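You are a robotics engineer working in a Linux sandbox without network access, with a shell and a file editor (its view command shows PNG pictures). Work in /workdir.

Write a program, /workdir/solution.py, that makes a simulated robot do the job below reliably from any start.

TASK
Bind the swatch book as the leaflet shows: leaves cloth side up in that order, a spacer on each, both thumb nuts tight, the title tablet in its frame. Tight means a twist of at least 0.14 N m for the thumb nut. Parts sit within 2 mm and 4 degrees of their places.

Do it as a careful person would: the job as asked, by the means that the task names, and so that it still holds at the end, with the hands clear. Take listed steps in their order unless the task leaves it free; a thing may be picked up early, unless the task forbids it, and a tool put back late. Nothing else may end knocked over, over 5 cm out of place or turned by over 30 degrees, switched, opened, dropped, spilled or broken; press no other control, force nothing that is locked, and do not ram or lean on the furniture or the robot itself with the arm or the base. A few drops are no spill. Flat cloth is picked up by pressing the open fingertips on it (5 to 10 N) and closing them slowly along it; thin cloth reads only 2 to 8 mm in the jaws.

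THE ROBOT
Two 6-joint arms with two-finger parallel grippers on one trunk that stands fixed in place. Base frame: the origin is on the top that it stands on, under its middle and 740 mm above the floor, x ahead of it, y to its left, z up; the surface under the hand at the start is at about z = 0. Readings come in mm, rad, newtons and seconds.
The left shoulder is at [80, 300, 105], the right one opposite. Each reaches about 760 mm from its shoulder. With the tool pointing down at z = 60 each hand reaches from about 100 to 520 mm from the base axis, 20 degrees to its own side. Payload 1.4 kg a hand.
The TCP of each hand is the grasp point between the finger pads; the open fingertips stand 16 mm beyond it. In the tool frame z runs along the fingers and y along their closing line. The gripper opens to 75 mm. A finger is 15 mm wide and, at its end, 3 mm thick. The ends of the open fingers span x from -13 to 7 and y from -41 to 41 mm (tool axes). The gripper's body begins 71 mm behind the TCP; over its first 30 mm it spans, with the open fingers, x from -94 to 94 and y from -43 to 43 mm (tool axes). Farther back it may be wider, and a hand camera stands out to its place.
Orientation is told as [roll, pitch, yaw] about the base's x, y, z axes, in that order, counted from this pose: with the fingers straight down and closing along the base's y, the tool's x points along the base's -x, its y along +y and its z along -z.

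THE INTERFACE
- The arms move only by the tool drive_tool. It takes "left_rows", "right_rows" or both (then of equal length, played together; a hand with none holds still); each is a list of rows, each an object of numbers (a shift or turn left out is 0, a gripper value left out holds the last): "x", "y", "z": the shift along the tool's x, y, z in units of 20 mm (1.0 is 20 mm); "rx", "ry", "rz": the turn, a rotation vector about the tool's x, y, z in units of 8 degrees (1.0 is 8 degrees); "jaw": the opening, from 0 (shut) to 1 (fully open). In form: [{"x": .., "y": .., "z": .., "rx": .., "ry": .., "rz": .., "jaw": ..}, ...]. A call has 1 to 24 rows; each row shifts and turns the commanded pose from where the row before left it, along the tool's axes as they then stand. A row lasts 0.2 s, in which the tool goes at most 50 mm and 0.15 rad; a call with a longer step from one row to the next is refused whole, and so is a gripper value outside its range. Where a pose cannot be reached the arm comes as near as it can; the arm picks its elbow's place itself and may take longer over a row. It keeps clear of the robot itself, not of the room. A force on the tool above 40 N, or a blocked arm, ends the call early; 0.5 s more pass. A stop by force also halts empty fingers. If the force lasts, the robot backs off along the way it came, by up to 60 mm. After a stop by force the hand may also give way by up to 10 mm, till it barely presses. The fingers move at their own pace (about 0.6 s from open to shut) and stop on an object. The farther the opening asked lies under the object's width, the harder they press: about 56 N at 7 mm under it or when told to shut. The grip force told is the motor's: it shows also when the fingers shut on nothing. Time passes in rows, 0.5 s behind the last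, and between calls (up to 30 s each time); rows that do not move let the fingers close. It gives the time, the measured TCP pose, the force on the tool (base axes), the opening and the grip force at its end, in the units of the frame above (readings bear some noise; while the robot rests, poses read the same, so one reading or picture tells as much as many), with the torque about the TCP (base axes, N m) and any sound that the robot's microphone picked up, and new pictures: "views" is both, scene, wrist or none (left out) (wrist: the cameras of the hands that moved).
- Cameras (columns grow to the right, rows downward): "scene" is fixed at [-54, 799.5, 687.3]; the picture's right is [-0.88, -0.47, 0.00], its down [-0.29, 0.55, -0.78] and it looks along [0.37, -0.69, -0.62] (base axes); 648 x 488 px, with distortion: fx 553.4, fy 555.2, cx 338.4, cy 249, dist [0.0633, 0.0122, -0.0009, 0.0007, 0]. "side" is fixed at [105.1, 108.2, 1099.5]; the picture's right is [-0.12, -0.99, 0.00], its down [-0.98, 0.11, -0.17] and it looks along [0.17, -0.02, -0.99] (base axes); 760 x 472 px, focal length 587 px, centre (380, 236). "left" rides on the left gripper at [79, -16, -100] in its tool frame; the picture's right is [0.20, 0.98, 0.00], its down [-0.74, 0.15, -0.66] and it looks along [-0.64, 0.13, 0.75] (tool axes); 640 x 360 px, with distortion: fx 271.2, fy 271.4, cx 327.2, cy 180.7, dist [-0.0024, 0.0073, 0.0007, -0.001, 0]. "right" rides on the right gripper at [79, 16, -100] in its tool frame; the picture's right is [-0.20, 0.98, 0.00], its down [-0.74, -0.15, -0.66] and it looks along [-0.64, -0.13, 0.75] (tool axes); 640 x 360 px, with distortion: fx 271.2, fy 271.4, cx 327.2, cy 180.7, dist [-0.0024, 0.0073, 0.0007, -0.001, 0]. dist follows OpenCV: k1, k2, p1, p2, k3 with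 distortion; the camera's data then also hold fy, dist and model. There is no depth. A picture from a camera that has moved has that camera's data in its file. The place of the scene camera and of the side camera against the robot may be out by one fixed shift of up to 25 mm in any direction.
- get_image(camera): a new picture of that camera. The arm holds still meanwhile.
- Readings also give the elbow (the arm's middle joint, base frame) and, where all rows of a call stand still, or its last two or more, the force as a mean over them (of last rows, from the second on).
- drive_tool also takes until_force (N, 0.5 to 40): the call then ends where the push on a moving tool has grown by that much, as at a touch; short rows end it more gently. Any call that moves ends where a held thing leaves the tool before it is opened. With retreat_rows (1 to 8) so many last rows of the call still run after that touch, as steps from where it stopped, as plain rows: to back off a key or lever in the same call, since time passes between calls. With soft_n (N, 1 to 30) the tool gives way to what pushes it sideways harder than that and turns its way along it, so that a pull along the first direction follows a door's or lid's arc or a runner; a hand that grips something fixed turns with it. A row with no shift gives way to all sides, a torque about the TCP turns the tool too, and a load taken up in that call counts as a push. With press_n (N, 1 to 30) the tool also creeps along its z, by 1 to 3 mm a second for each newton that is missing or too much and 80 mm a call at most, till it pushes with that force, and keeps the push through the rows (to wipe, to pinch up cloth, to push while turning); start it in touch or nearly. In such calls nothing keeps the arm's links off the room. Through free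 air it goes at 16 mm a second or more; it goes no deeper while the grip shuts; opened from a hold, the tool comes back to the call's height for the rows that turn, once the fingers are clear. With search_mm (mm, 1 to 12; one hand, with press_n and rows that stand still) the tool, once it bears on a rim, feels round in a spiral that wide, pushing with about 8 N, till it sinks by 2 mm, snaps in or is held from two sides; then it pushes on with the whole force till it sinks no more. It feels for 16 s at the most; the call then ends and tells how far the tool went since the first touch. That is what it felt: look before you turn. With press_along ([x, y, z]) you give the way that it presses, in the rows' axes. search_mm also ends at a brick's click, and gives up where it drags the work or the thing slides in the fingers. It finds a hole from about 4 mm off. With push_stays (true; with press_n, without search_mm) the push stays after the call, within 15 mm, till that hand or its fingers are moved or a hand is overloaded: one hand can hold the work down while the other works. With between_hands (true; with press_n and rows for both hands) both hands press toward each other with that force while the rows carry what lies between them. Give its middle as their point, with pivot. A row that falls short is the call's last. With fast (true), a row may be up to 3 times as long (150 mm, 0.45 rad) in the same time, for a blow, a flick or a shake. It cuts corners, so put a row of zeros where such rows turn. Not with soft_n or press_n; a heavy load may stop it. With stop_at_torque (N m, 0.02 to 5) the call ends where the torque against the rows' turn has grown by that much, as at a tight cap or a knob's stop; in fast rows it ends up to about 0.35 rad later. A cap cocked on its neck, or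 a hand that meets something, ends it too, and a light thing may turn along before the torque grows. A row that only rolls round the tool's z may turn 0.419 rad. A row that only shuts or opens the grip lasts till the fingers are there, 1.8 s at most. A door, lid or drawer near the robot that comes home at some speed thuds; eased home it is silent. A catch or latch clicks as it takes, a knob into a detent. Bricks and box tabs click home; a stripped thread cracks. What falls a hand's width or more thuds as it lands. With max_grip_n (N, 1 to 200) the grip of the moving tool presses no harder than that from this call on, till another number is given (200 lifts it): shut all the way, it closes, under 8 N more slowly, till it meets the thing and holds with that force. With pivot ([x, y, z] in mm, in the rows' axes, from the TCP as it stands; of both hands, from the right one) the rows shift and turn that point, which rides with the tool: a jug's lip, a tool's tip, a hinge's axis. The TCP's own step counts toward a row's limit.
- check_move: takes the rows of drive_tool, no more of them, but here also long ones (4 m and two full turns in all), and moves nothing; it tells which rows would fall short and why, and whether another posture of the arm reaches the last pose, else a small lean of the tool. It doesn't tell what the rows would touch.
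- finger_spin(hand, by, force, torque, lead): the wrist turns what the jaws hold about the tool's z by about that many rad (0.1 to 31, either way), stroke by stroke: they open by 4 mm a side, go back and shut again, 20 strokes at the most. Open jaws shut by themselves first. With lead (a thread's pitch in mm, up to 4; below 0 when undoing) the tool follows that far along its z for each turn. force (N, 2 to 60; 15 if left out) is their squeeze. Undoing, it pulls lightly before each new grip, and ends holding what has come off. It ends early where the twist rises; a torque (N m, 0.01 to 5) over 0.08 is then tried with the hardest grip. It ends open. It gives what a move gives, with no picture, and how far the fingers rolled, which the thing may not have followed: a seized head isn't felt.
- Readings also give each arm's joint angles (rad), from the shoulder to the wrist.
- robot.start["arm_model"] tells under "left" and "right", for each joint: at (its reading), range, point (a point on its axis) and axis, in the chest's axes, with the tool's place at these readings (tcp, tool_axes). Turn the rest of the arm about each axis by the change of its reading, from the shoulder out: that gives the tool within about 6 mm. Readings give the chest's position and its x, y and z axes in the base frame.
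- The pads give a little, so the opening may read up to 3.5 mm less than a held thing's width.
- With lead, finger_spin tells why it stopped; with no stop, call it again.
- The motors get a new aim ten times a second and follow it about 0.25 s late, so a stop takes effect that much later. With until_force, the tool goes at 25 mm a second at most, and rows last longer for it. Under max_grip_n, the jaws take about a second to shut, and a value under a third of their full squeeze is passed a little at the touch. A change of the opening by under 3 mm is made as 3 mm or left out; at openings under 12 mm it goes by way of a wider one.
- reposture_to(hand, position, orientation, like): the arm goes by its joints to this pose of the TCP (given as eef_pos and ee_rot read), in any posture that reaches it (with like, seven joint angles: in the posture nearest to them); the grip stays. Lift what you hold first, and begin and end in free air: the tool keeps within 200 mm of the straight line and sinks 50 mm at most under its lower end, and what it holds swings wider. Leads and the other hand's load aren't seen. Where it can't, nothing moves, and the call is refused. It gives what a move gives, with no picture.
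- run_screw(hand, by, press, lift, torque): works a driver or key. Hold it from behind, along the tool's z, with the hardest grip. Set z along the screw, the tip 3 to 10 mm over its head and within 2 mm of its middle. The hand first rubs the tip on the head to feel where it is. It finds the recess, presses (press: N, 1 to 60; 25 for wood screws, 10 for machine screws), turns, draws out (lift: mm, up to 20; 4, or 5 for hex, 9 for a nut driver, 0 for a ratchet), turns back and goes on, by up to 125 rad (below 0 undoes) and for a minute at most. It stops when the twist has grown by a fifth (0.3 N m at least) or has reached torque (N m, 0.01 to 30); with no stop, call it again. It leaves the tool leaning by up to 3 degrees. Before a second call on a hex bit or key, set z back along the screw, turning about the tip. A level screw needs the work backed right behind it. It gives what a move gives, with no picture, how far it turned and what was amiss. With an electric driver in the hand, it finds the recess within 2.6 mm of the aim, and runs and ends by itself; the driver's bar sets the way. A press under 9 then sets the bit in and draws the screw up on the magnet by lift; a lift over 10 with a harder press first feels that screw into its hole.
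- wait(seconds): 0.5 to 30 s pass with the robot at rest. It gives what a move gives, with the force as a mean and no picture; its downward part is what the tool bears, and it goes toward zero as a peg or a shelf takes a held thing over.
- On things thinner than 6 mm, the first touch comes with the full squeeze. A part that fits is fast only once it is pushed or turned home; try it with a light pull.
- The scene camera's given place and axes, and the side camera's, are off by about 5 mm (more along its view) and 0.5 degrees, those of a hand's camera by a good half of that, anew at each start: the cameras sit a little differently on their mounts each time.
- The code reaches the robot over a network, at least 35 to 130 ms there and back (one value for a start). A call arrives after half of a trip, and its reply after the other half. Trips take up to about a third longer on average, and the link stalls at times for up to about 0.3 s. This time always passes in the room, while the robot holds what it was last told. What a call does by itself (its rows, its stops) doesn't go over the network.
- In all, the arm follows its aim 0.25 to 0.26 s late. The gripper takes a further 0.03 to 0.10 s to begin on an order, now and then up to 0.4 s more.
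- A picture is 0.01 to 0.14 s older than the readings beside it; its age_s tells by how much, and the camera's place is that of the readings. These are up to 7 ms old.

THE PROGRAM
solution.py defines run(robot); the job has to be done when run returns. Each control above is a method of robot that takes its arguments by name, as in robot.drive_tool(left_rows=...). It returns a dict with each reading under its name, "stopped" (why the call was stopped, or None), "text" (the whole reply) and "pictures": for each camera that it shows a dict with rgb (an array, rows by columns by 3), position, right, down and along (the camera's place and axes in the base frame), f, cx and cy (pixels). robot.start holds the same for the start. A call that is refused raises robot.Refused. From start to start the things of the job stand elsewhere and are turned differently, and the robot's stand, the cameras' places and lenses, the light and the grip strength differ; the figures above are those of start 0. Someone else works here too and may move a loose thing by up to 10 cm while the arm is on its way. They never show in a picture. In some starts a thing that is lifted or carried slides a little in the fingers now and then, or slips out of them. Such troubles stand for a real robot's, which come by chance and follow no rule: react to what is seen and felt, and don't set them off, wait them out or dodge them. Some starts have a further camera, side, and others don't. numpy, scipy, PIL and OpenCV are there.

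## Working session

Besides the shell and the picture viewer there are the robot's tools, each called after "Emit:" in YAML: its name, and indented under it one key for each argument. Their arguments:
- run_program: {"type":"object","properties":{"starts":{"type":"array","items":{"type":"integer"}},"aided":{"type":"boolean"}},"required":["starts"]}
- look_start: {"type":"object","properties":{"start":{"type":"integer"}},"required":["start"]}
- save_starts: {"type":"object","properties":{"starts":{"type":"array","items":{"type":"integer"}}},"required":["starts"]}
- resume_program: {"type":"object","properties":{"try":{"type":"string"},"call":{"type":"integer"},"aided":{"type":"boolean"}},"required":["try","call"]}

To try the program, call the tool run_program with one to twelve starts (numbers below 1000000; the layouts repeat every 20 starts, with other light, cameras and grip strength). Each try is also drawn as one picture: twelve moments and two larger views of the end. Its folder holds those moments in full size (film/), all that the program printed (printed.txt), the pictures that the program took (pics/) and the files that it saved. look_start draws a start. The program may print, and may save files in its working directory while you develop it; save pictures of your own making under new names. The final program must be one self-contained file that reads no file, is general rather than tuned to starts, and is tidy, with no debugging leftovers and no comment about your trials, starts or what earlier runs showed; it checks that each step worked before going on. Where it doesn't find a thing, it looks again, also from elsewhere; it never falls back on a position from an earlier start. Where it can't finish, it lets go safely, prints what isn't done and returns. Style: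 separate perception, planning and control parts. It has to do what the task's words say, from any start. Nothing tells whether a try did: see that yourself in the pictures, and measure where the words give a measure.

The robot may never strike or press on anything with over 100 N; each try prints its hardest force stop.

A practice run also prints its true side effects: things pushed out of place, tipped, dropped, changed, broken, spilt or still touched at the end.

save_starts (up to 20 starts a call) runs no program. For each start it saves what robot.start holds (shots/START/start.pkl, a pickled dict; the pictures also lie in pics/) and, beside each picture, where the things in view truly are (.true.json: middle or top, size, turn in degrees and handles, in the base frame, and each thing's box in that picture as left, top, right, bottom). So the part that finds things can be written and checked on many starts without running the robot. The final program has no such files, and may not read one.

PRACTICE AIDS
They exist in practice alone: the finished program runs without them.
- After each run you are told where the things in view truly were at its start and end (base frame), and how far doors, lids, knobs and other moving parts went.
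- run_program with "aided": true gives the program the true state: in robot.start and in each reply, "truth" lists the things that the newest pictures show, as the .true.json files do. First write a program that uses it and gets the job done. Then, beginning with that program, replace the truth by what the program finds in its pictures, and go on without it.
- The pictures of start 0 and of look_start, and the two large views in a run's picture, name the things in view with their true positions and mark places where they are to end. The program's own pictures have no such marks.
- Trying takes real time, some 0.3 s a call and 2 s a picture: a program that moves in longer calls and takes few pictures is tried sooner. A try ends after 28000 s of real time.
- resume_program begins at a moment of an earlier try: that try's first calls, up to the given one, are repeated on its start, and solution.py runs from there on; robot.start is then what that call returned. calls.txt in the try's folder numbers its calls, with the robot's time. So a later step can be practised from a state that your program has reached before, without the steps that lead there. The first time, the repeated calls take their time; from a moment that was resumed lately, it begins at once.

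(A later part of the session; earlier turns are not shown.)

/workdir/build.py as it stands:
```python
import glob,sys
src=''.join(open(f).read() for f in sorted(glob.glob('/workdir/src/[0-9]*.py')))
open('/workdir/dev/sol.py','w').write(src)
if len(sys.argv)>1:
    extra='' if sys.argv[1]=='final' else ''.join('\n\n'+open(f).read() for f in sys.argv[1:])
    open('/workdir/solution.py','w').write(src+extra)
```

```bash
cd /workdir; grep -vE "find_parts|look .* [lr] \[ ?[0-9]+\. +-?[0-9]+\. +(1[5-9]|2)[0-9]+\.\]|roll|twist" runs/032_start34/log.txt | cut -c1-170 | head -90
```

```text
The leaflet's order is red, yellow, green, blue, purple.
832 #### next nut t 1309.5 cpu 1
  look 836 l [310.  55.  93.] innov [ 0.5  0.2  0.3 -0.   0.   0.2] n774 0.81 t0.7 F [0.3, -0.5, 1.1]
  look 838 l [346.  48.  91.] innov [-0.   0.4 -0.4  0.2 -0.   0.1] n690 0.71 t2.0 F [0.7, -1.6, -1.4]
  look 841 l [278.  28.  87.] innov [-0.6  0.1 -0.6  0.1 -0.3 -0.3] n1100 0.80 t2.2 F [2.9, -3.0, 0.4]
  DOUBT 0.71
  DOUBT 0.72
  look 927 l [302.  27.  90.] innov [-0.2  1.4 -0.3 -0.1 -0.5 -0. ] n1002 0.83 t1.1 F [-2.9, 2.6, -1.4]
  look 929 l [325.  20.  90.] innov [ 1.1  0.3 -0.4  0.4 -0.2  0.2] n860 0.79 t1.9 F [3.9, -3.5, 1.1]
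  look 931 l [329.   9.  86.] innov [ 0.3  0.3 -1.2  0.3  0.1  0.1] n531 0.78 t1.7 F [2.0, -3.2, 1.1]
  look 934 l [158. 657.  88.] innov [ 0.5  0.1  0.3 -0.1 -0.4 -0. ] n19 1.00 t0.1 F [-0.1, -2.6, -2.0]
  look 936 l [163. 622.  88.] innov [-0.5  0.6  0.   0.1 -0.   0.1] n0 0.00 t0.1 F [1.5, 6.7, 2.1]
  look 938 l [196. 610.  90.] innov [ 0.2 -0.1  0.4  0.1 -0.   0.1] n0 0.00 t0.1 F [-2.5, -6.3, -3.0]
  look 942 l [323.  44.  86.] innov [ 1.   0.4 -0.8  0.3  0.1  0.1] n719 0.72 t2.2 F [-0.7, 1.5, -0.8]
      jaws 947 20.8 31.2
    FOUND nut [320.   40.1  42.3   0.    0.  -91.3] ERR [2.  0.7 0.3] yaw -89.7/53.0 tilt 0.0/180
948 == put_down left nut t 1658.0 [214.   -0.6   6.   -0.1   0.2 176.9] 
  look 951 l [214.   1.  46.] innov [-1.4  0.3 -1.5  0.3 -0.  -0.1] n177 0.85 t0.2 F [-1.4, 0.4, 2.2]
      load 0.24 [212.9   0.9  26.1   0.1   0.2 176.9] dgrip [ 0. -0. -0. -0.  0. -0.] slide 0.0 ERR [ 0.  -0.5  0.1] yaw 178.5/-38.0 tilt 0.2/180
  look 961 l [214.  40.  90.] innov [ 0.6 -0.5 -1.1  0.   0.7 -0.1] n813 0.87 t0.9 F [-0.1, 0.7, -1.5]
  look 963 l [249.  24.  91.] innov [-0.7 -0.2 -0.5  0.2 -0.2 -0. ] n613 0.83 t0.7 F [-3.0, 5.2, -2.6]
  look 965 l [256.  -2.  88.] innov [ 0.1  0.7 -0.3  0.5 -0.1  0.1] n477 0.83 t0.8 F [-0.9, 1.7, -0.4]
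    FOUND nut [214.4  -1.2  20.  180.    0.  180. ] ERR [-0.4 -0.6  0. ] yaw -178.4/-38.0 tilt 180.0/180
965 == pick right nut t 1685.2 [214.4  -1.2  20.  180.    0.  180. ] tool [ 211.4   -6.4   23.9 -180.    38.  -120. ]
  look 971 r [210.  -6.  65.] innov [-1.1 -1.  -0.8 -0.8  0.2  0.3] n1416 0.81 t1.0 F [-0.7, 1.1, 1.9]
      measure nut 0.90 [214.6   0.4  20.  180.    0.  180. ] d [0.2 1.7 0.  0.  0.  0. ] ERR [-0.3  1.1  0. ] yaw -178.4/-38.0 tilt 180.0/180
  look 973 r [212.  -5.  36.] innov [ 0.3 -0.5 -0.4  0.  -0.   0.2] n1322 0.84 t0.9 F [-0.6, -0.3, 1.1]
      measure nut 0.73 [213.6  -1.1  20.  180.    0.  180. ] d [-1.  -1.6  0.   0.   0.   0. ] ERR [-1.2 -0.5  0. ] yaw -178.4/-38.0 tilt 180.0/180
      jaws 977 20.5 33.9
  look 979 r [209. -10.  39.] innov [ 0.7 -0.7 -0.3  0.1  0.  -0.1] n1206 0.85 t1.2 F [-0.1, -0.3, -0.8]
      load 0.64 [ 212.4   -5.7   34.  -179.1   -0.5  179.9] dgrip [-0.  0. -0. -0.  0. -0.] slide 0.9 ERR [-0.4 -1.2  0. ] yaw -178.4/-39.0 tilt 178.9/179
979 == put_down right nut t 1714.6 [ 243.1   -1.5   19.5 -106.1  -29.   -83.7] 
  look 984 r [239.  -1.  44.] innov [-0.4 -0.1 -3.4 -0.5 -0.3  0.1] n902 0.93 t1.1 F [0.3, -0.3, 1.0]
      load 0.85 [ 242.4   -0.9   36.8 -105.6  -29.4  -83.6] dgrip [ 0. -0.  0.  0.  0. -0.] slide 0.1 ERR [ 0.3 -0.4  0.2] yaw -81.9/87.0 tilt 103.6/104
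989 #### next nut t 1731.3 cpu 152
  look 993 l [251.  43.  90.] innov [-0.  -0.2 -1.9  0.1 -0.6  0.4] n973 0.88 t1.3 F [0.7, 0.7, -2.5]
  look 995 l [282.  23.  88.] innov [-0.1  0.1 -0.5  0.4  0.1  0.1] n509 0.86 t1.0 F [1.4, -3.0, 1.8]
  look 998 l [212.  19.  88.] innov [-0.9  0.2 -1.2  0.2 -0.1 -0.2] n848 0.92 t0.7 F [1.4, -2.0, 1.2]
    FOUND nut [228.4   0.1   6.    0.    0.    0. ] ERR [-0.5  0.2  0. ] yaw 1.6/109.0 tilt 0.0/0
998 == pick left nut t 1759.2 [228.4   0.1   6.    0.    0.    0. ] tool [228.4   0.1  26.5 180.    0.  180. ]
  look 1002 l [227.   1.  65.] innov [ 0.6  0.2 -0.7  0.1 -0.1  0.1] n812 0.82 t0.9 F [-1.6, -0.2, 0.3]
      measure nut 0.93 [228.3  -0.3   6.    0.    0.    0. ] d [-0.1 -0.5  0.   0.   0.   0. ] ERR [-0.6 -0.3  0. ] yaw 1.6/109.0 tilt 0.0/0
  look 1005 l [229.   0.  40.] innov [-0.   0.3 -0.4  0.1 -0.1 -0. ] n811 0.77 t1.7 F [0.2, -0.5, 0.8]
      measure nut 0.90 [228.4  -0.7   6.    0.    0.    0. ] d [ 0.2 -0.4  0.   0.   0.   0. ] ERR [-0.4 -0.7  0. ] yaw 1.6/109.0 tilt 0.0/0
      jaws 1009 20.5 33.9
  look 1011 l [230.   0.  44.] innov [ 0.6  0.4 -0.3  0.   0.   0.1] n703 0.72 t1.6 F [0.4, -0.3, -0.9]
      load 0.93 [229.1   0.4  23.1   0.4   0.1   0. ] dgrip [ 0.4 -0.1  0.3 -0.  -0.   0. ] slide 0.5 ERR [-0.8 -0.6 -0.9] yaw 1.7/109.0 tilt 0.4/0
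1011 == screw left nut t 1774.6 [319.1  14.5  42.3   0.    0.  -49.9] 
  look 1014 l [316.  14.  94.] innov [-1.5 -0.9 -0.4  0.1 -0.6 -0. ] n960 0.78 t3.3 F [-2.5, 2.1, -2.0]
      load 0.97 [316.1  14.4  73.9   0.9  -0.7 -49.5] dgrip [-0.3  0.1 -0.2  0.  -0.   0. ] slide 0.4 ERR [-1.3 -0.1 -0.1] yaw -47.9/59.0 tilt 1.1/1
  look 1017 l [321.  15.  74.] innov [ 0.4  0.7 -0.2  0.1 -0.1  0.1] n977 0.74 t2.5 F [0.1, -0.3, -0.7]
      load 0.45 [320.6  15.4  54.2   0.    0.1 -50.1] dgrip [ 0. -0. -0. -0. -0. -0.] slide 0.0 ERR [-0.7 -0.9  0.2] yaw -48.4/59.0 tilt 0.1/1
      home_in 1021 tries 4 [-0.49  0.61 -1.78  0.16  0.06  0.09]
  look 1023 l [322.  11.  70.] innov [ 0.4  0.7 -0.1  0.1 -0.   0.1] n973 0.75 t3.2 F [4.3, -4.1, 4.1]
      load 0.38 [322.1  12.3  49.8   0.1  -0.2 -49.7] dgrip [ 0. -0. -0.  0.  0. -0.] slide 0.0 ERR [-1.1 -0.  -0.2] yaw -48.0/59.0 tilt 0.2/1
      PRESS 1023 nut (-4.5, 0) [ 3.7  0.9 -0.1  0.1 -0.2  0.3] tool xy [-3.9  0.4] [[334.0, 22.0, 57.0]]
      home_in 1028 tries 4 [-0.28 -0.66  0.12  0.06  0.04 -0.05]
  look 1030 l [320.  13.  69.] innov [-0.   0.   0.   0.1  0.  -0. ] n1059 0.75 t3.5 F [2.5, -3.6, 2.7]
      load 0.07 [319.2  13.5  48.8   0.   -0.  -49.9] dgrip [ 0. -0. -0. -0. -0.  0.] slide 0.0 ERR [-1.1 -0.8  0.8] yaw -48.3/59.0 tilt 0.1/0
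      PRESS 1030 nut (0, 0) [ 0.8 -0.6 -1.1  0.  -0.   0. ] tool xy [-0.7 -0.5] [[331.0, 24.0, 55.0]]
  look 1031 l [320.  13.  69.] innov [ 0.1 -0.   0.   0.  -0.  -0. ] n999 0.77 t2.3 F [2.5, -3.6, 2.7]
      load 0.11 [319.2  13.6  48.8   0.1  -0.  -49.9] dgrip [ 0.  0. -0. -0. -0. -0.] slide 0.0 ERR [-1.1 -0.8  0.8] yaw -48.3/59.0 tilt 0.1/0
      jaws 1037 21.1 17.7
      jaws 1045 20.8 17.0
      jaws 1053 21.1 17.2
      jaws 1061 21.1 17.6
      jaws 1069 21.1 18.0
      jaws 1077 21.1 18.1
      jaws 1082 21.1 16.9
      jaws 1087 21.1 17.5
      jaws 1092 21.1 17.5
      jaws 1097 21.4 18.3
      jaws 1098 20.8 58.4
A thumb nut is tight at 0.19 N m.
1136 #### next tablet t 1977.8 cpu 177
1136 == pick left tablet t 1977.8 [445.8  56.5  14.    0.    0.  -91.4] tool [445.8  56.5  31.  180.    0.   88.6]
  look 1141 l [436.  63.  64.] innov [-3.5  1.4 -0.8  0.2  0.4  0.3] n1427 0.93 t1.7 F [9.7, -6.8, 2.3]
      measure tablet 0.94 [445.8  57.3  14.    0.   -0.  -91.6] d [-0.   0.8 -0.  -0.  -0.  -0.2] ERR [ 0.2  0.6 -0.5] yaw -90.0/-90.0 tilt 0.0/0
  look 1144 l [446.  57.  43.] innov [ 0.2 -0.  -0.1  0.  -0.  -0. ] n1409 0.88 t1.7 F [1.8, -0.7, -0.2]
      measure tablet 1.00 [445.7  57.3  14.    0.    0.  -91.5] d [-0.1 -0.  -0.   0.  -0.   0.1] ERR [ 0.1  0.5 -0.5] yaw -89.9/-90.0 tilt 0.0/0
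      jaws 1148 20.8 33.1
  look 1150 l [446.  60.  50.] innov [0.2 0.3 0.1 0.  0.1 0.1] n1340 0.88 t1.9 F [-1.7, 1.0, -0.5]
      load 1.00 [446.5  58.   30.6   0.1   0.  -91.3] dgrip [-0.4 -0.1  0.1 -0.1 -0.  -0.2]  ERR [-0.1  0.3  0.1] yaw -89.6/-89.0 tilt 0.1/0
1150 == seat left tablet t 1999.5 [317.6 -62.6  41.5   0.    0.  -91.3] 
  look 1153 l [327. -83.  86.] innov [ 1.3 -0.1 -2.1  0.2 -0.5  0.3] n304 0.83 t0.9 F [-2.6, 4.3, -5.4]
      load 1.00 [327.4 -85.8  66.8   2.3  -4.4 -91.1] dgrip [ 0.  -0.   0.2 -0.1  0.1  0. ]  ERR [-0.1  0.3  0.3] yaw -89.4/-89.0 tilt 4.9/5
  look 1157 l [317. -58.  65.] innov [ 0.3  1.1 -1.1  0.2  0.2  0.2] n341 0.79 t2.0 F [6.1, -8.2, 1.0]
      load 0.98 [317.1 -59.5  46.1  -0.4   0.8 -91.1] dgrip [ 0.   0.1 -0.1 -0.1 -0.2 -0. ]  ERR [-0.1  0.1  0.6] yaw -89.5/-90.0 tilt 0.9/1
      measure front cover 0.77 [319.5  38.2  37.5   0.    0.  -91.3] d [-0.5  0.2  0.3  0.  -0.  -0. ] ERR [-0.2 -0.1  0.1] yaw -89.7/-90.0 tilt 0.0/0
      home_in 1161 tries 4 [-0.16 -0.27  3.07 -0.34 -0.24 -0.  ]
```

```bash
cd /workdir && ls && wc -l src/*.py && python build.py dev/logproxy.py && grep -n "STATE" solution.py | head
```

```text
build.py
dev
pics
runs
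shots
solution.py
src
src_ctx4
src_ctx6
src_ctx7
src_ctx8
src_ctx9
start0
tab.py
v
   111 src/0_geometry.py
   204 src/1_shapes.py
   317 src/2_edges.py
   162 src/3a_scene.py
   258 src/3b_finder.py
   112 src/4_kinematics.py
   281 src/5_planner.py
   202 src/6_arm.py
   293 src/7_handling.py
   138 src/8_job.py
  2078 total
2222:            if 'STATE' in globals():
2223:                job=resume(robot,STATE);EXPERIMENT(job) if 'EXPERIMENT' in globals() else job.work()
```

```bash
cd /workdir && cat src/8_job.py
```

```text
# ======================================================================================================
# The job
# ======================================================================================================

CARRIES = 14  # for one part, those that fail included


class Job:
    def __init__(self, robot):
        self.arms = [Arm(robot, "left"), Arm(robot, "right")]
        self.scene = Scene()
        self.finder, self.planner = Finder(self.scene), Planner(self.scene, self.arms)
        self.handling = Handling(self.scene, self.planner, self.arms)
        self.failures = (Trouble, robot.Refused)

    def work(self):
        try:
            self.bind(self.survey())
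            print("The book is bound.")
        except Exception as failure:  # whatever it is, the hands have to come clear
            loose = [part.name for part in self.scene.parts if not part.fitted]
            print(f"Not done: {failure}. Still to be fitted: {', '.join(loose) or 'nothing'}.")
        self.finish()

    def bind(self, order):
        print(f"The leaflet's order is {', '.join(order)}.")
        handling, book, height = self.handling, self.scene.back_cover, BACK_COVER_TOP
        for name in [name for cloth in order for name in (f"{cloth} leaf", "spacer")]:
            height += self.mount(name, book, flat(z=height), handling.thread).thickness
        cover = self.mount("front cover", book, flat(z=height), handling.thread)
        for post in POSTS:
            self.mount("nut", book, flat(post, 0, height + cover.thickness), handling.screw)
        self.mount("tablet", cover, flat(FRAME_MIDDLE, 0, FRAME_FLOOR), functools.partial(handling.seat, cover=cover))

    def survey(self):
        """Finds the board with both arms, reads the leaflet and finds the parts; gives the order of the cloths."""
        pictures = []
        for arm in self.arms:
            arm.calibrate_mount()
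            for tool in self.planner.table_views(arm, FIRST_VIEWS + FURTHER_VIEWS):
                self.handling.go_to_view(arm, tool)
                if self.finder.find_book(arm):
                    break
            else:
                raise Trouble(f"the {arm.side} hand's camera does not find the back cover")
            pictures += [self.handling.view(arm, tool) for tool in self.planner.table_views(arm, FIRST_VIEWS)]
        for view in self.planner.leaflet_views():
            order = self.finder.read_leaflet(self.handling.view(*view))
            if order:
                self.search(lambda: all(part.found for part in self.scene.parts), pictures)
                return order
        raise Trouble("the leaflet can't be read")

    def search(self, is_done, pictures=()):
        """Looks for missing parts till is_done holds or no view is left: first where they were last seen, then
        closely where a picture hints at one, then all over the table."""
        pictures, visited = list(pictures), []
        unseen = FURTHER_VIEWS if pictures else FIRST_VIEWS + FURTHER_VIEWS
        general = [(arm, tool) for arm in self.arms for tool in self.planner.table_views(arm, unseen)]
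        for part in self.scene.parts:
            if part.gone:
                views = self.planner.close_views(part.name, part.centre * (1, 1, 0))
                near = [self.handling.view(*view) for view in views]
                self.finder.find_again(near, part)
                pictures, part.gone = pictures + near, False
        while True:
            hints = self.finder.find_parts(pictures)
            if is_done():
                return
            hints = [(name, point) for score, name, point in hints if score > (0.25 if general else 0.1)
                     and all(length(point - other) > 30 for other in visited)]
            if hints and len(visited) < 12:
                visited.append(hints[0][1])
                views = self.planner.close_views(*hints[0])
            elif general:
                views = [general.pop(0)]
            else:
                return
            pictures += [self.handling.view(*view) for view in views]

    def next_part(self, name, last):
        """The loose part of a name to go on with: the last one, or else the one nearest to the mounting arm. Parts that
        have gone are looked for first."""
        def loose():
            return [part for part in self.scene.parts if part.name == name and part.found and not part.fitted]

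        gone = [part for part in self.scene.parts if part.gone]
        if gone or not loose():
            self.search(lambda: loose() and all(part.found for part in gone))
        if not loose():
            self.search(loose)
        if not loose() and name == "nut":
            cover = next(part for part in self.scene.parts if part.kind == "front cover")
            nut = next(part for part in self.scene.parts if part.kind == "nut" and not part.found)
            self.handling.grope(self.arms[0], nut, cover)
            self.search(loose)
        if not loose():
            raise LookupError(f"no {name} is to be seen")
        return min(loose(), key=lambda part: (part is not last, length(part.centre - self.arms[0].foot)))

    def mount(self, name, base, offset, fit):
        """Brings a part of a name to its place on a base, and has it fitted there."""
        part = None
        for _ in range(CARRIES):
            try:
                for arm in self.arms:
                    self.handling.clear(arm)
                part, goal = self.next_part(name, part), base.pose @ offset
                if part.kind == "nut" or not lies_at(part, goal):
                    arm, grip, spot = self.planner.next_carry(part, goal)
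                    self.handling.pick(arm, part, grip)
                    if spot is not None:
                        self.handling.put_down(arm, spot)
                        continue
                    goal = self.planner.goal_for(part, goal, arm.grip, margin=0.0)
                    if goal is None:
                        raise Trouble(f"the {name} sits askew in the fingers")
                    fit(arm, goal)
                part.fitted = True
                return part
            except self.failures as failure:
                if part and part.fitted:
                    raise
                print(f"Trying again: {failure}.")
        raise Trouble(f"the {name} could not be fitted")

    def finish(self):
        for step, arm in itertools.product((self.handling.clear, self.handling.park), self.arms):
            try:
                step(arm)
            except self.failures as failure:
                print(f"The {arm.side} hand did not come clear: {failure}.")


def run(robot):
    Job(robot).work()
```

```bash
cd /workdir && cat src/7_handling.py
```

```text
# ======================================================================================================
# Control: handling the parts
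# ======================================================================================================

GRIP_FORCE, SPIN_FORCE = 35, 22
TIGHT = 0.19  # N m beyond the twist of a nut that runs free
WRIST_SWING = 1.97
NUT_PUSH, SHEET_PUSH = 6.0, 9.0  # how far below the posts' top the arm aims
LIFT = 5.0  # how far above it the arm has to aim to come clear again
HOVER = 5.2  # the tablet is let go this high over the frame's floor
# Offsets along the tool's x and y at which a part is tried over the posts
AIMS = ((0, 0), (-0.9, 0), (0, -0.8), (0.9, 0), (0, 0.8), (-1.9, 0), (1.9, 0), (-1.4, -0.8), (-1.4, 0.8), (0, -1.6))

# Slacks
PLAY = ((0.7, 0.7, 0.3), (0.1, 0.1, 0.4))
ON_POSTS = ((0.5, 0.5, 1.5), (1.0, 1.0, 0.7))
IN_FRAME = ((1.5, 1.5, 1.5), (4.0, 2.0, 2.0))


class Handling:
    """Steps that move parts. Each checks its outcome and raises Trouble where that is wrong."""

    def __init__(self, scene, planner, arms):
        self.scene, self.planner, self.arms = scene, planner, arms

    def rise(self, arm):
        target = arm.lifted(arm.pose, TRAVEL_HEIGHT)
        if not arm.reaches(target, -0.1):
            arm.swing(arm.raised(arm.joints, TRAVEL_HEIGHT), 0)
        elif target[2, 3] > arm.pose[2, 3] + 3:
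            arm.move(target)

    def park(self, arm):
        side = np.sign(arm.foot[1])
        rest = tool_pose((arm.foot[0] + 200, arm.foot[1] + side * 60, 150), side * 0.3)
        if length(arm.pose[:3, 3] - rest[:3, 3]) > 40:
            self.rise(arm)
            arm.swing(arm.joints_for(rest), TRAVEL_HEIGHT)

    def travel(self, arm, target):
        """Goes over all that stands on the board to above a pose, the other arm out of the way."""
        for other in self.arms:
            if other is not arm:
                self.park(other)
        self.rise(arm)
        over = arm.lifted(target, TRAVEL_HEIGHT)
        goal = arm.raised(arm.joints_for(over if arm.reaches(over, -0.15) else target), TRAVEL_HEIGHT)
        for _ in range(2):
            if not arm.swing(goal, TRAVEL_HEIGHT):
                break
            if arm.miss(arm.calibration.tool(goal)) < 25:
                return
        raise Trouble(f"the {arm.side} arm did not get to {target[:3, 3].round()}")

    def go_to_view(self, arm, tool):
        self.travel(arm, tool)
        if arm.opening < FULL_OPENING - 4:
            arm.set_jaws(FULL_OPENING)

    def view(self, arm, tool):
        self.go_to_view(arm, tool)
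        return self.scene.look(arm)

    def confirm(self, arm, part, slack=NEAR):
        """Looks at a part and measures it; it has to be about where it was thought to be."""
        expected, picture = part.position, self.scene.look(arm)
        seen = self.scene.measure([picture], part, slack)
        if not seen and part.kind != "nut":
            seen = self.scene.measure([picture], part, ASKEW)
        if not seen or length(part.position - expected) > 4:
            raise Lost(part, "is not where it was")
        part.found, part.gone = True, False
        return picture

    def check_load(self, arm):
        picture, load = self.scene.look(arm), arm.load
        if load.slide > SLID if load.kind == "nut" else load.support <= SEEN:
            raise Trouble(f"the {load.name} has slid in the fingers")
        return picture

    def pick(self, arm, part, grip):
        def over(height):
            return shifted(part.pose @ inverse(grip), UP * height)

        self.travel(arm, over(40))
        arm.set_jaws(part.width + JAW_ROOM)
        arm.move(over(40))
        self.confirm(arm, part)
        arm.settle(over(14), 1.5)
        self.confirm(arm, part)
        arm.settle(over(14), 1.5)
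        arm.move(over(0), 8)
        arm.settle(over(0), 0.6, 2)
        arm.set_jaws(0, GRIP_FORCE)
        if not part.width - 4 < arm.opening < part.width + 2:
            arm.set_jaws(part.width + JAW_ROOM)
            raise Lost(part, "was not between the jaws")
        arm.hold(part)
        arm.shift(UP * 20, 10)
        self.check_load(arm)

    def let_go(self, arm, place):
        """Opens the jaws over the place where the load comes to lie, and withdraws."""
        part = arm.forget_load()
        part.pose = place
        arm.set_jaws(part.width + JAW_ROOM)
        arm.shift(UP * 40)
        return part

    def put_down(self, arm, spot):
        def over(height):
            return arm.holding(self.planner.release_place(arm.load, spot, arm.grip), height)

        self.travel(arm, over(20))
        arm.move(over(20))
        self.scene.look(arm)
        arm.move(over(5), 10)
        arm.settle(over(0.5), 1.0, 2)
        if arm.miss(over(0.5)) > 10:
            raise Trouble(f"the {arm.load.name} did not get down to its spot")
        part = self.let_go(arm, spot)
        if tilt(spot) > 2 * DEG or part.kind == "nut":  # it may tip or roll
            part.lose()
        else:
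            self.confirm(arm, part)

    def approach(self, arm, place):
        """Brings the load to just over a place, and gives a picture from there."""
        self.travel(arm, arm.holding(place))
        self.check_load(arm)
        arm.move(arm.holding(place, 9))
        arm.settle(arm.holding(place, 4), 1.2, 2)
        return self.check_load(arm)

    def posts_top(self, goal):
        return shifted(goal, UP * (self.scene.back_cover.position[2] + POST_TOP - goal[2, 3]))

    def press(self, arm, top, aside, depth):
        """Aims the load from just over the posts' top and makes for a depth below it, which takes the soft arm a few
        newtons at most. Gives the pose that the load gets to, counted from the top."""
        arm.home_in(arm.holding(top, 2.5) @ flat(*aside))
        arm.shift(-UP * (arm.load.position[2] - top[2, 3] + depth), 2.5)
        self.check_load(arm)
        return inverse(top) @ arm.load.pose

    def insert(self, arm, top, depth, is_on):
        """Presses the load over the posts, and tries again a little aside till is_on holds for its pose."""
        for aside in AIMS:
            if is_on(self.press(arm, top, aside, depth)):
                return
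            arm.shift(UP * (depth + LIFT), 5)
        raise Trouble(f"the {arm.load.name} did not go on")

    def thread(self, arm, goal):
        """Slips the held part over the posts, down to its goal."""
        part, base, top = arm.load, self.scene.back_cover, self.posts_top(goal)
        self.approach(arm, top)
        self.insert(arm, top, SHEET_PUSH, lambda place: carry(place, [(x, 0, 0) for x in POSTS])[:, 2].max() < -3)
        arm.move(arm.holding(self.planner.release_place(part, goal, arm.grip), 0.5), 8)
        self.let_go(arm, goal)
        picture = self.confirm(arm, part, ON_POSTS)
        if part.position[2] - goal[2, 3] > 1.8:
            raise Trouble(f"the {part.name} hangs on the posts")
        part.pose = flat(*part.position[:2], goal[2, 3], heading(part.pose))
        self.scene.measure([picture], base, base.slack)

    def gauge(self, arm, top):
        """Feels how far the held nut is from the camera, by setting its rim on the post's top."""
        excess = self.press(arm, top, (-4.5, 0), NUT_PUSH)[2, 3]
        sight = (carry(arm.grip, arm.load.middle) - arm.mount[:3, 3]) * (1, 0, 1)
        arm.grip = shifted(arm.grip, sight * excess / sight[2])
        arm.shift(UP * (NUT_PUSH + LIFT), 5)
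        if abs(excess) > 4:
            raise Trouble("the nut did not meet its post")

    def screw(self, arm, goal):
        """Sets the held nut on its post and turns it tight."""
        top = self.posts_top(goal)
        before = self.approach(arm, top)
        self.gauge(arm, top)
        self.insert(arm, top, NUT_PUSH, lambda place: place[2, 3] < -0.6)
        if self.scene.look(arm).resemblance(before, carry(arm.load.pose, UP * 12)) < 0.9:
            raise Trouble("the nut has tipped in the fingers")
        nut = arm.forget_load()
        nut.pose, nut.fitted = goal, True
        try:
            arm.stroke(1.0)  # only far enough to catch the thread, as the grip may be off centre
            self.regrip(arm, nut)
            self.tighten(arm, nut)
        finally:
            arm.set_jaws(nut.width + JAW_ROOM)
            arm.shift(UP * 40)

    def tighten(self, arm, nut):
        """Runs down the nut that the jaws hold, stroke by stroke, and then pulls it tight."""
        idle, turned = [], 0.0
        for _ in range(24):
            start = arm.joints[5]
            ran_free = arm.stroke(1.07 * (start + WRIST_SWING))
            turned += start - arm.joints[5]
            if ran_free and len(idle) < 5:
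                idle.append(arm.twist())
            if ran_free or arm.joints[5] < -0.7:
                self.regrip(arm, nut)
            if not ran_free and idle and turned > 5.5 * np.pi:
                twist = self.pull_tight(arm, np.median(idle))
                if twist >= TIGHT:
                    print(f"A thumb nut is tight at {twist:.2f} N m.")
                    return
        raise Trouble("a nut does not get tight")

    def regrip(self, arm, nut):
        """Lets go of a nut on its post, turns the wrist back and takes the nut again."""
        arm.set_jaws(nut.width + 8)
        arm.roll(1.07 * (arm.joints[5] - WRIST_SWING))
        arm.settle(tool_at_tips(nut.position + UP * 5, tool_yaw(arm.pose), 0), 1.3, 2)
        arm.set_jaws(0, SPIN_FORCE)
        if arm.opening < nut.width - 4:
            nut.fitted = False
            raise Lost(nut, "has come off its post")

    def pull_tight(self, arm, idle):
        """Turns on in small steps with the hardest grip; gives the twist that it reaches beyond the idle one."""
        arm.set_jaws(0)
        start, twist = arm.joints[5], 0.0
        while twist < TIGHT and arm.joints[5] > max(start - 1.2, -WRIST_SWING):
            if not arm.roll(np.clip(TIGHT - twist, 0.04, 0.12), 0.06):
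                break
            twist = arm.twist() - idle
        return twist

    def grope(self, arm, nut, cover):
        """Feels along the cover for a nut that has fallen on its brass, where it hardly shows, and takes it off."""
        for place, tool in self.planner.grips_along(arm, cover):
            self.travel(arm, tool)
            arm.set_jaws(cover.width + JAW_ROOM)
            self.scene.look(arm)
            arm.settle(shifted(tool, UP * 12), 1.5)
            arm.settle(tool)
            arm.set_jaws(8, GRIP_FORCE)  # a post is thinner
            if 11 < arm.opening < nut.width + 2:
                self.scene.enter(nut, place)
                arm.hold(nut)
                return self.clear(arm)
            arm.set_jaws(cover.width + JAW_ROOM)

    def seat(self, arm, goal, cover):
        """Lets the held tablet sink into its frame from just above the rim, and nudges it in if it catches there."""
        offset = inverse(cover.pose) @ goal
        self.scene.measure([self.approach(arm, shifted(goal, UP * (FRAME_RIM - FRAME_FLOOR)))], cover, PLAY)
        arm.home_in(arm.holding(cover.pose @ offset, HOVER))
        self.scene.measure([self.check_load(arm)], cover, PLAY)
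        goal = cover.pose @ offset
        arm.home_in(arm.holding(goal, HOVER), (0.35, 0.35, 1.3))
        tablet = self.let_go(arm, goal)
        for _ in range(4):
            if self.is_seated(tablet, goal):
                return
            self.nudge(goal, np.pi / 2, TABLET[0])
            self.nudge(goal, 0, TABLET[1])
        if not self.is_seated(tablet, goal):
            raise Lost(tablet, "is not seated in its frame")

    def is_seated(self, tablet, goal):
        """Looks from several sides whether the tablet lies in its frame or on the rim."""
        tablet.found = False  # so that it doesn't mislead the cameras
        pictures = [self.view(*view) for view in self.planner.views_of(tablet.centre, 100)]
        tablet.pose, tablet.found = goal, True
        if not self.scene.measure(pictures, tablet, IN_FRAME) or length((tablet.position - goal[:3, 3])[:2]) > 4:
            raise Lost(tablet, "is not at its frame")
        return lies_at(tablet, goal)

    def nudge(self, goal, yaw, width):
        """Straddles the tablet with the fingertips just over its seated top, and narrows the jaws gently. That pushes
        an edge off the rim, and passes over a tablet that has dropped in."""
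        arm, tool = self.planner.straddle(goal, yaw)
        self.travel(arm, tool)
        arm.set_jaws(width + JAW_ROOM)
        for height in (30, 8):
            arm.settle(shifted(tool, UP * height), 1.0, 3)
            self.scene.look(arm)
        arm.home_in(tool, (3.0, 0.4, 0.7))
        arm.set_jaws(width - 3, 6)
        arm.set_jaws(width + JAW_ROOM)
        arm.shift(UP * 30)

    def clear(self, arm):
        """Lifts the hand, and lays what it still holds on a free spot."""
        self.rise(arm)
        if arm.load:
            self.put_down(arm, self.planner.refuge(arm))
```

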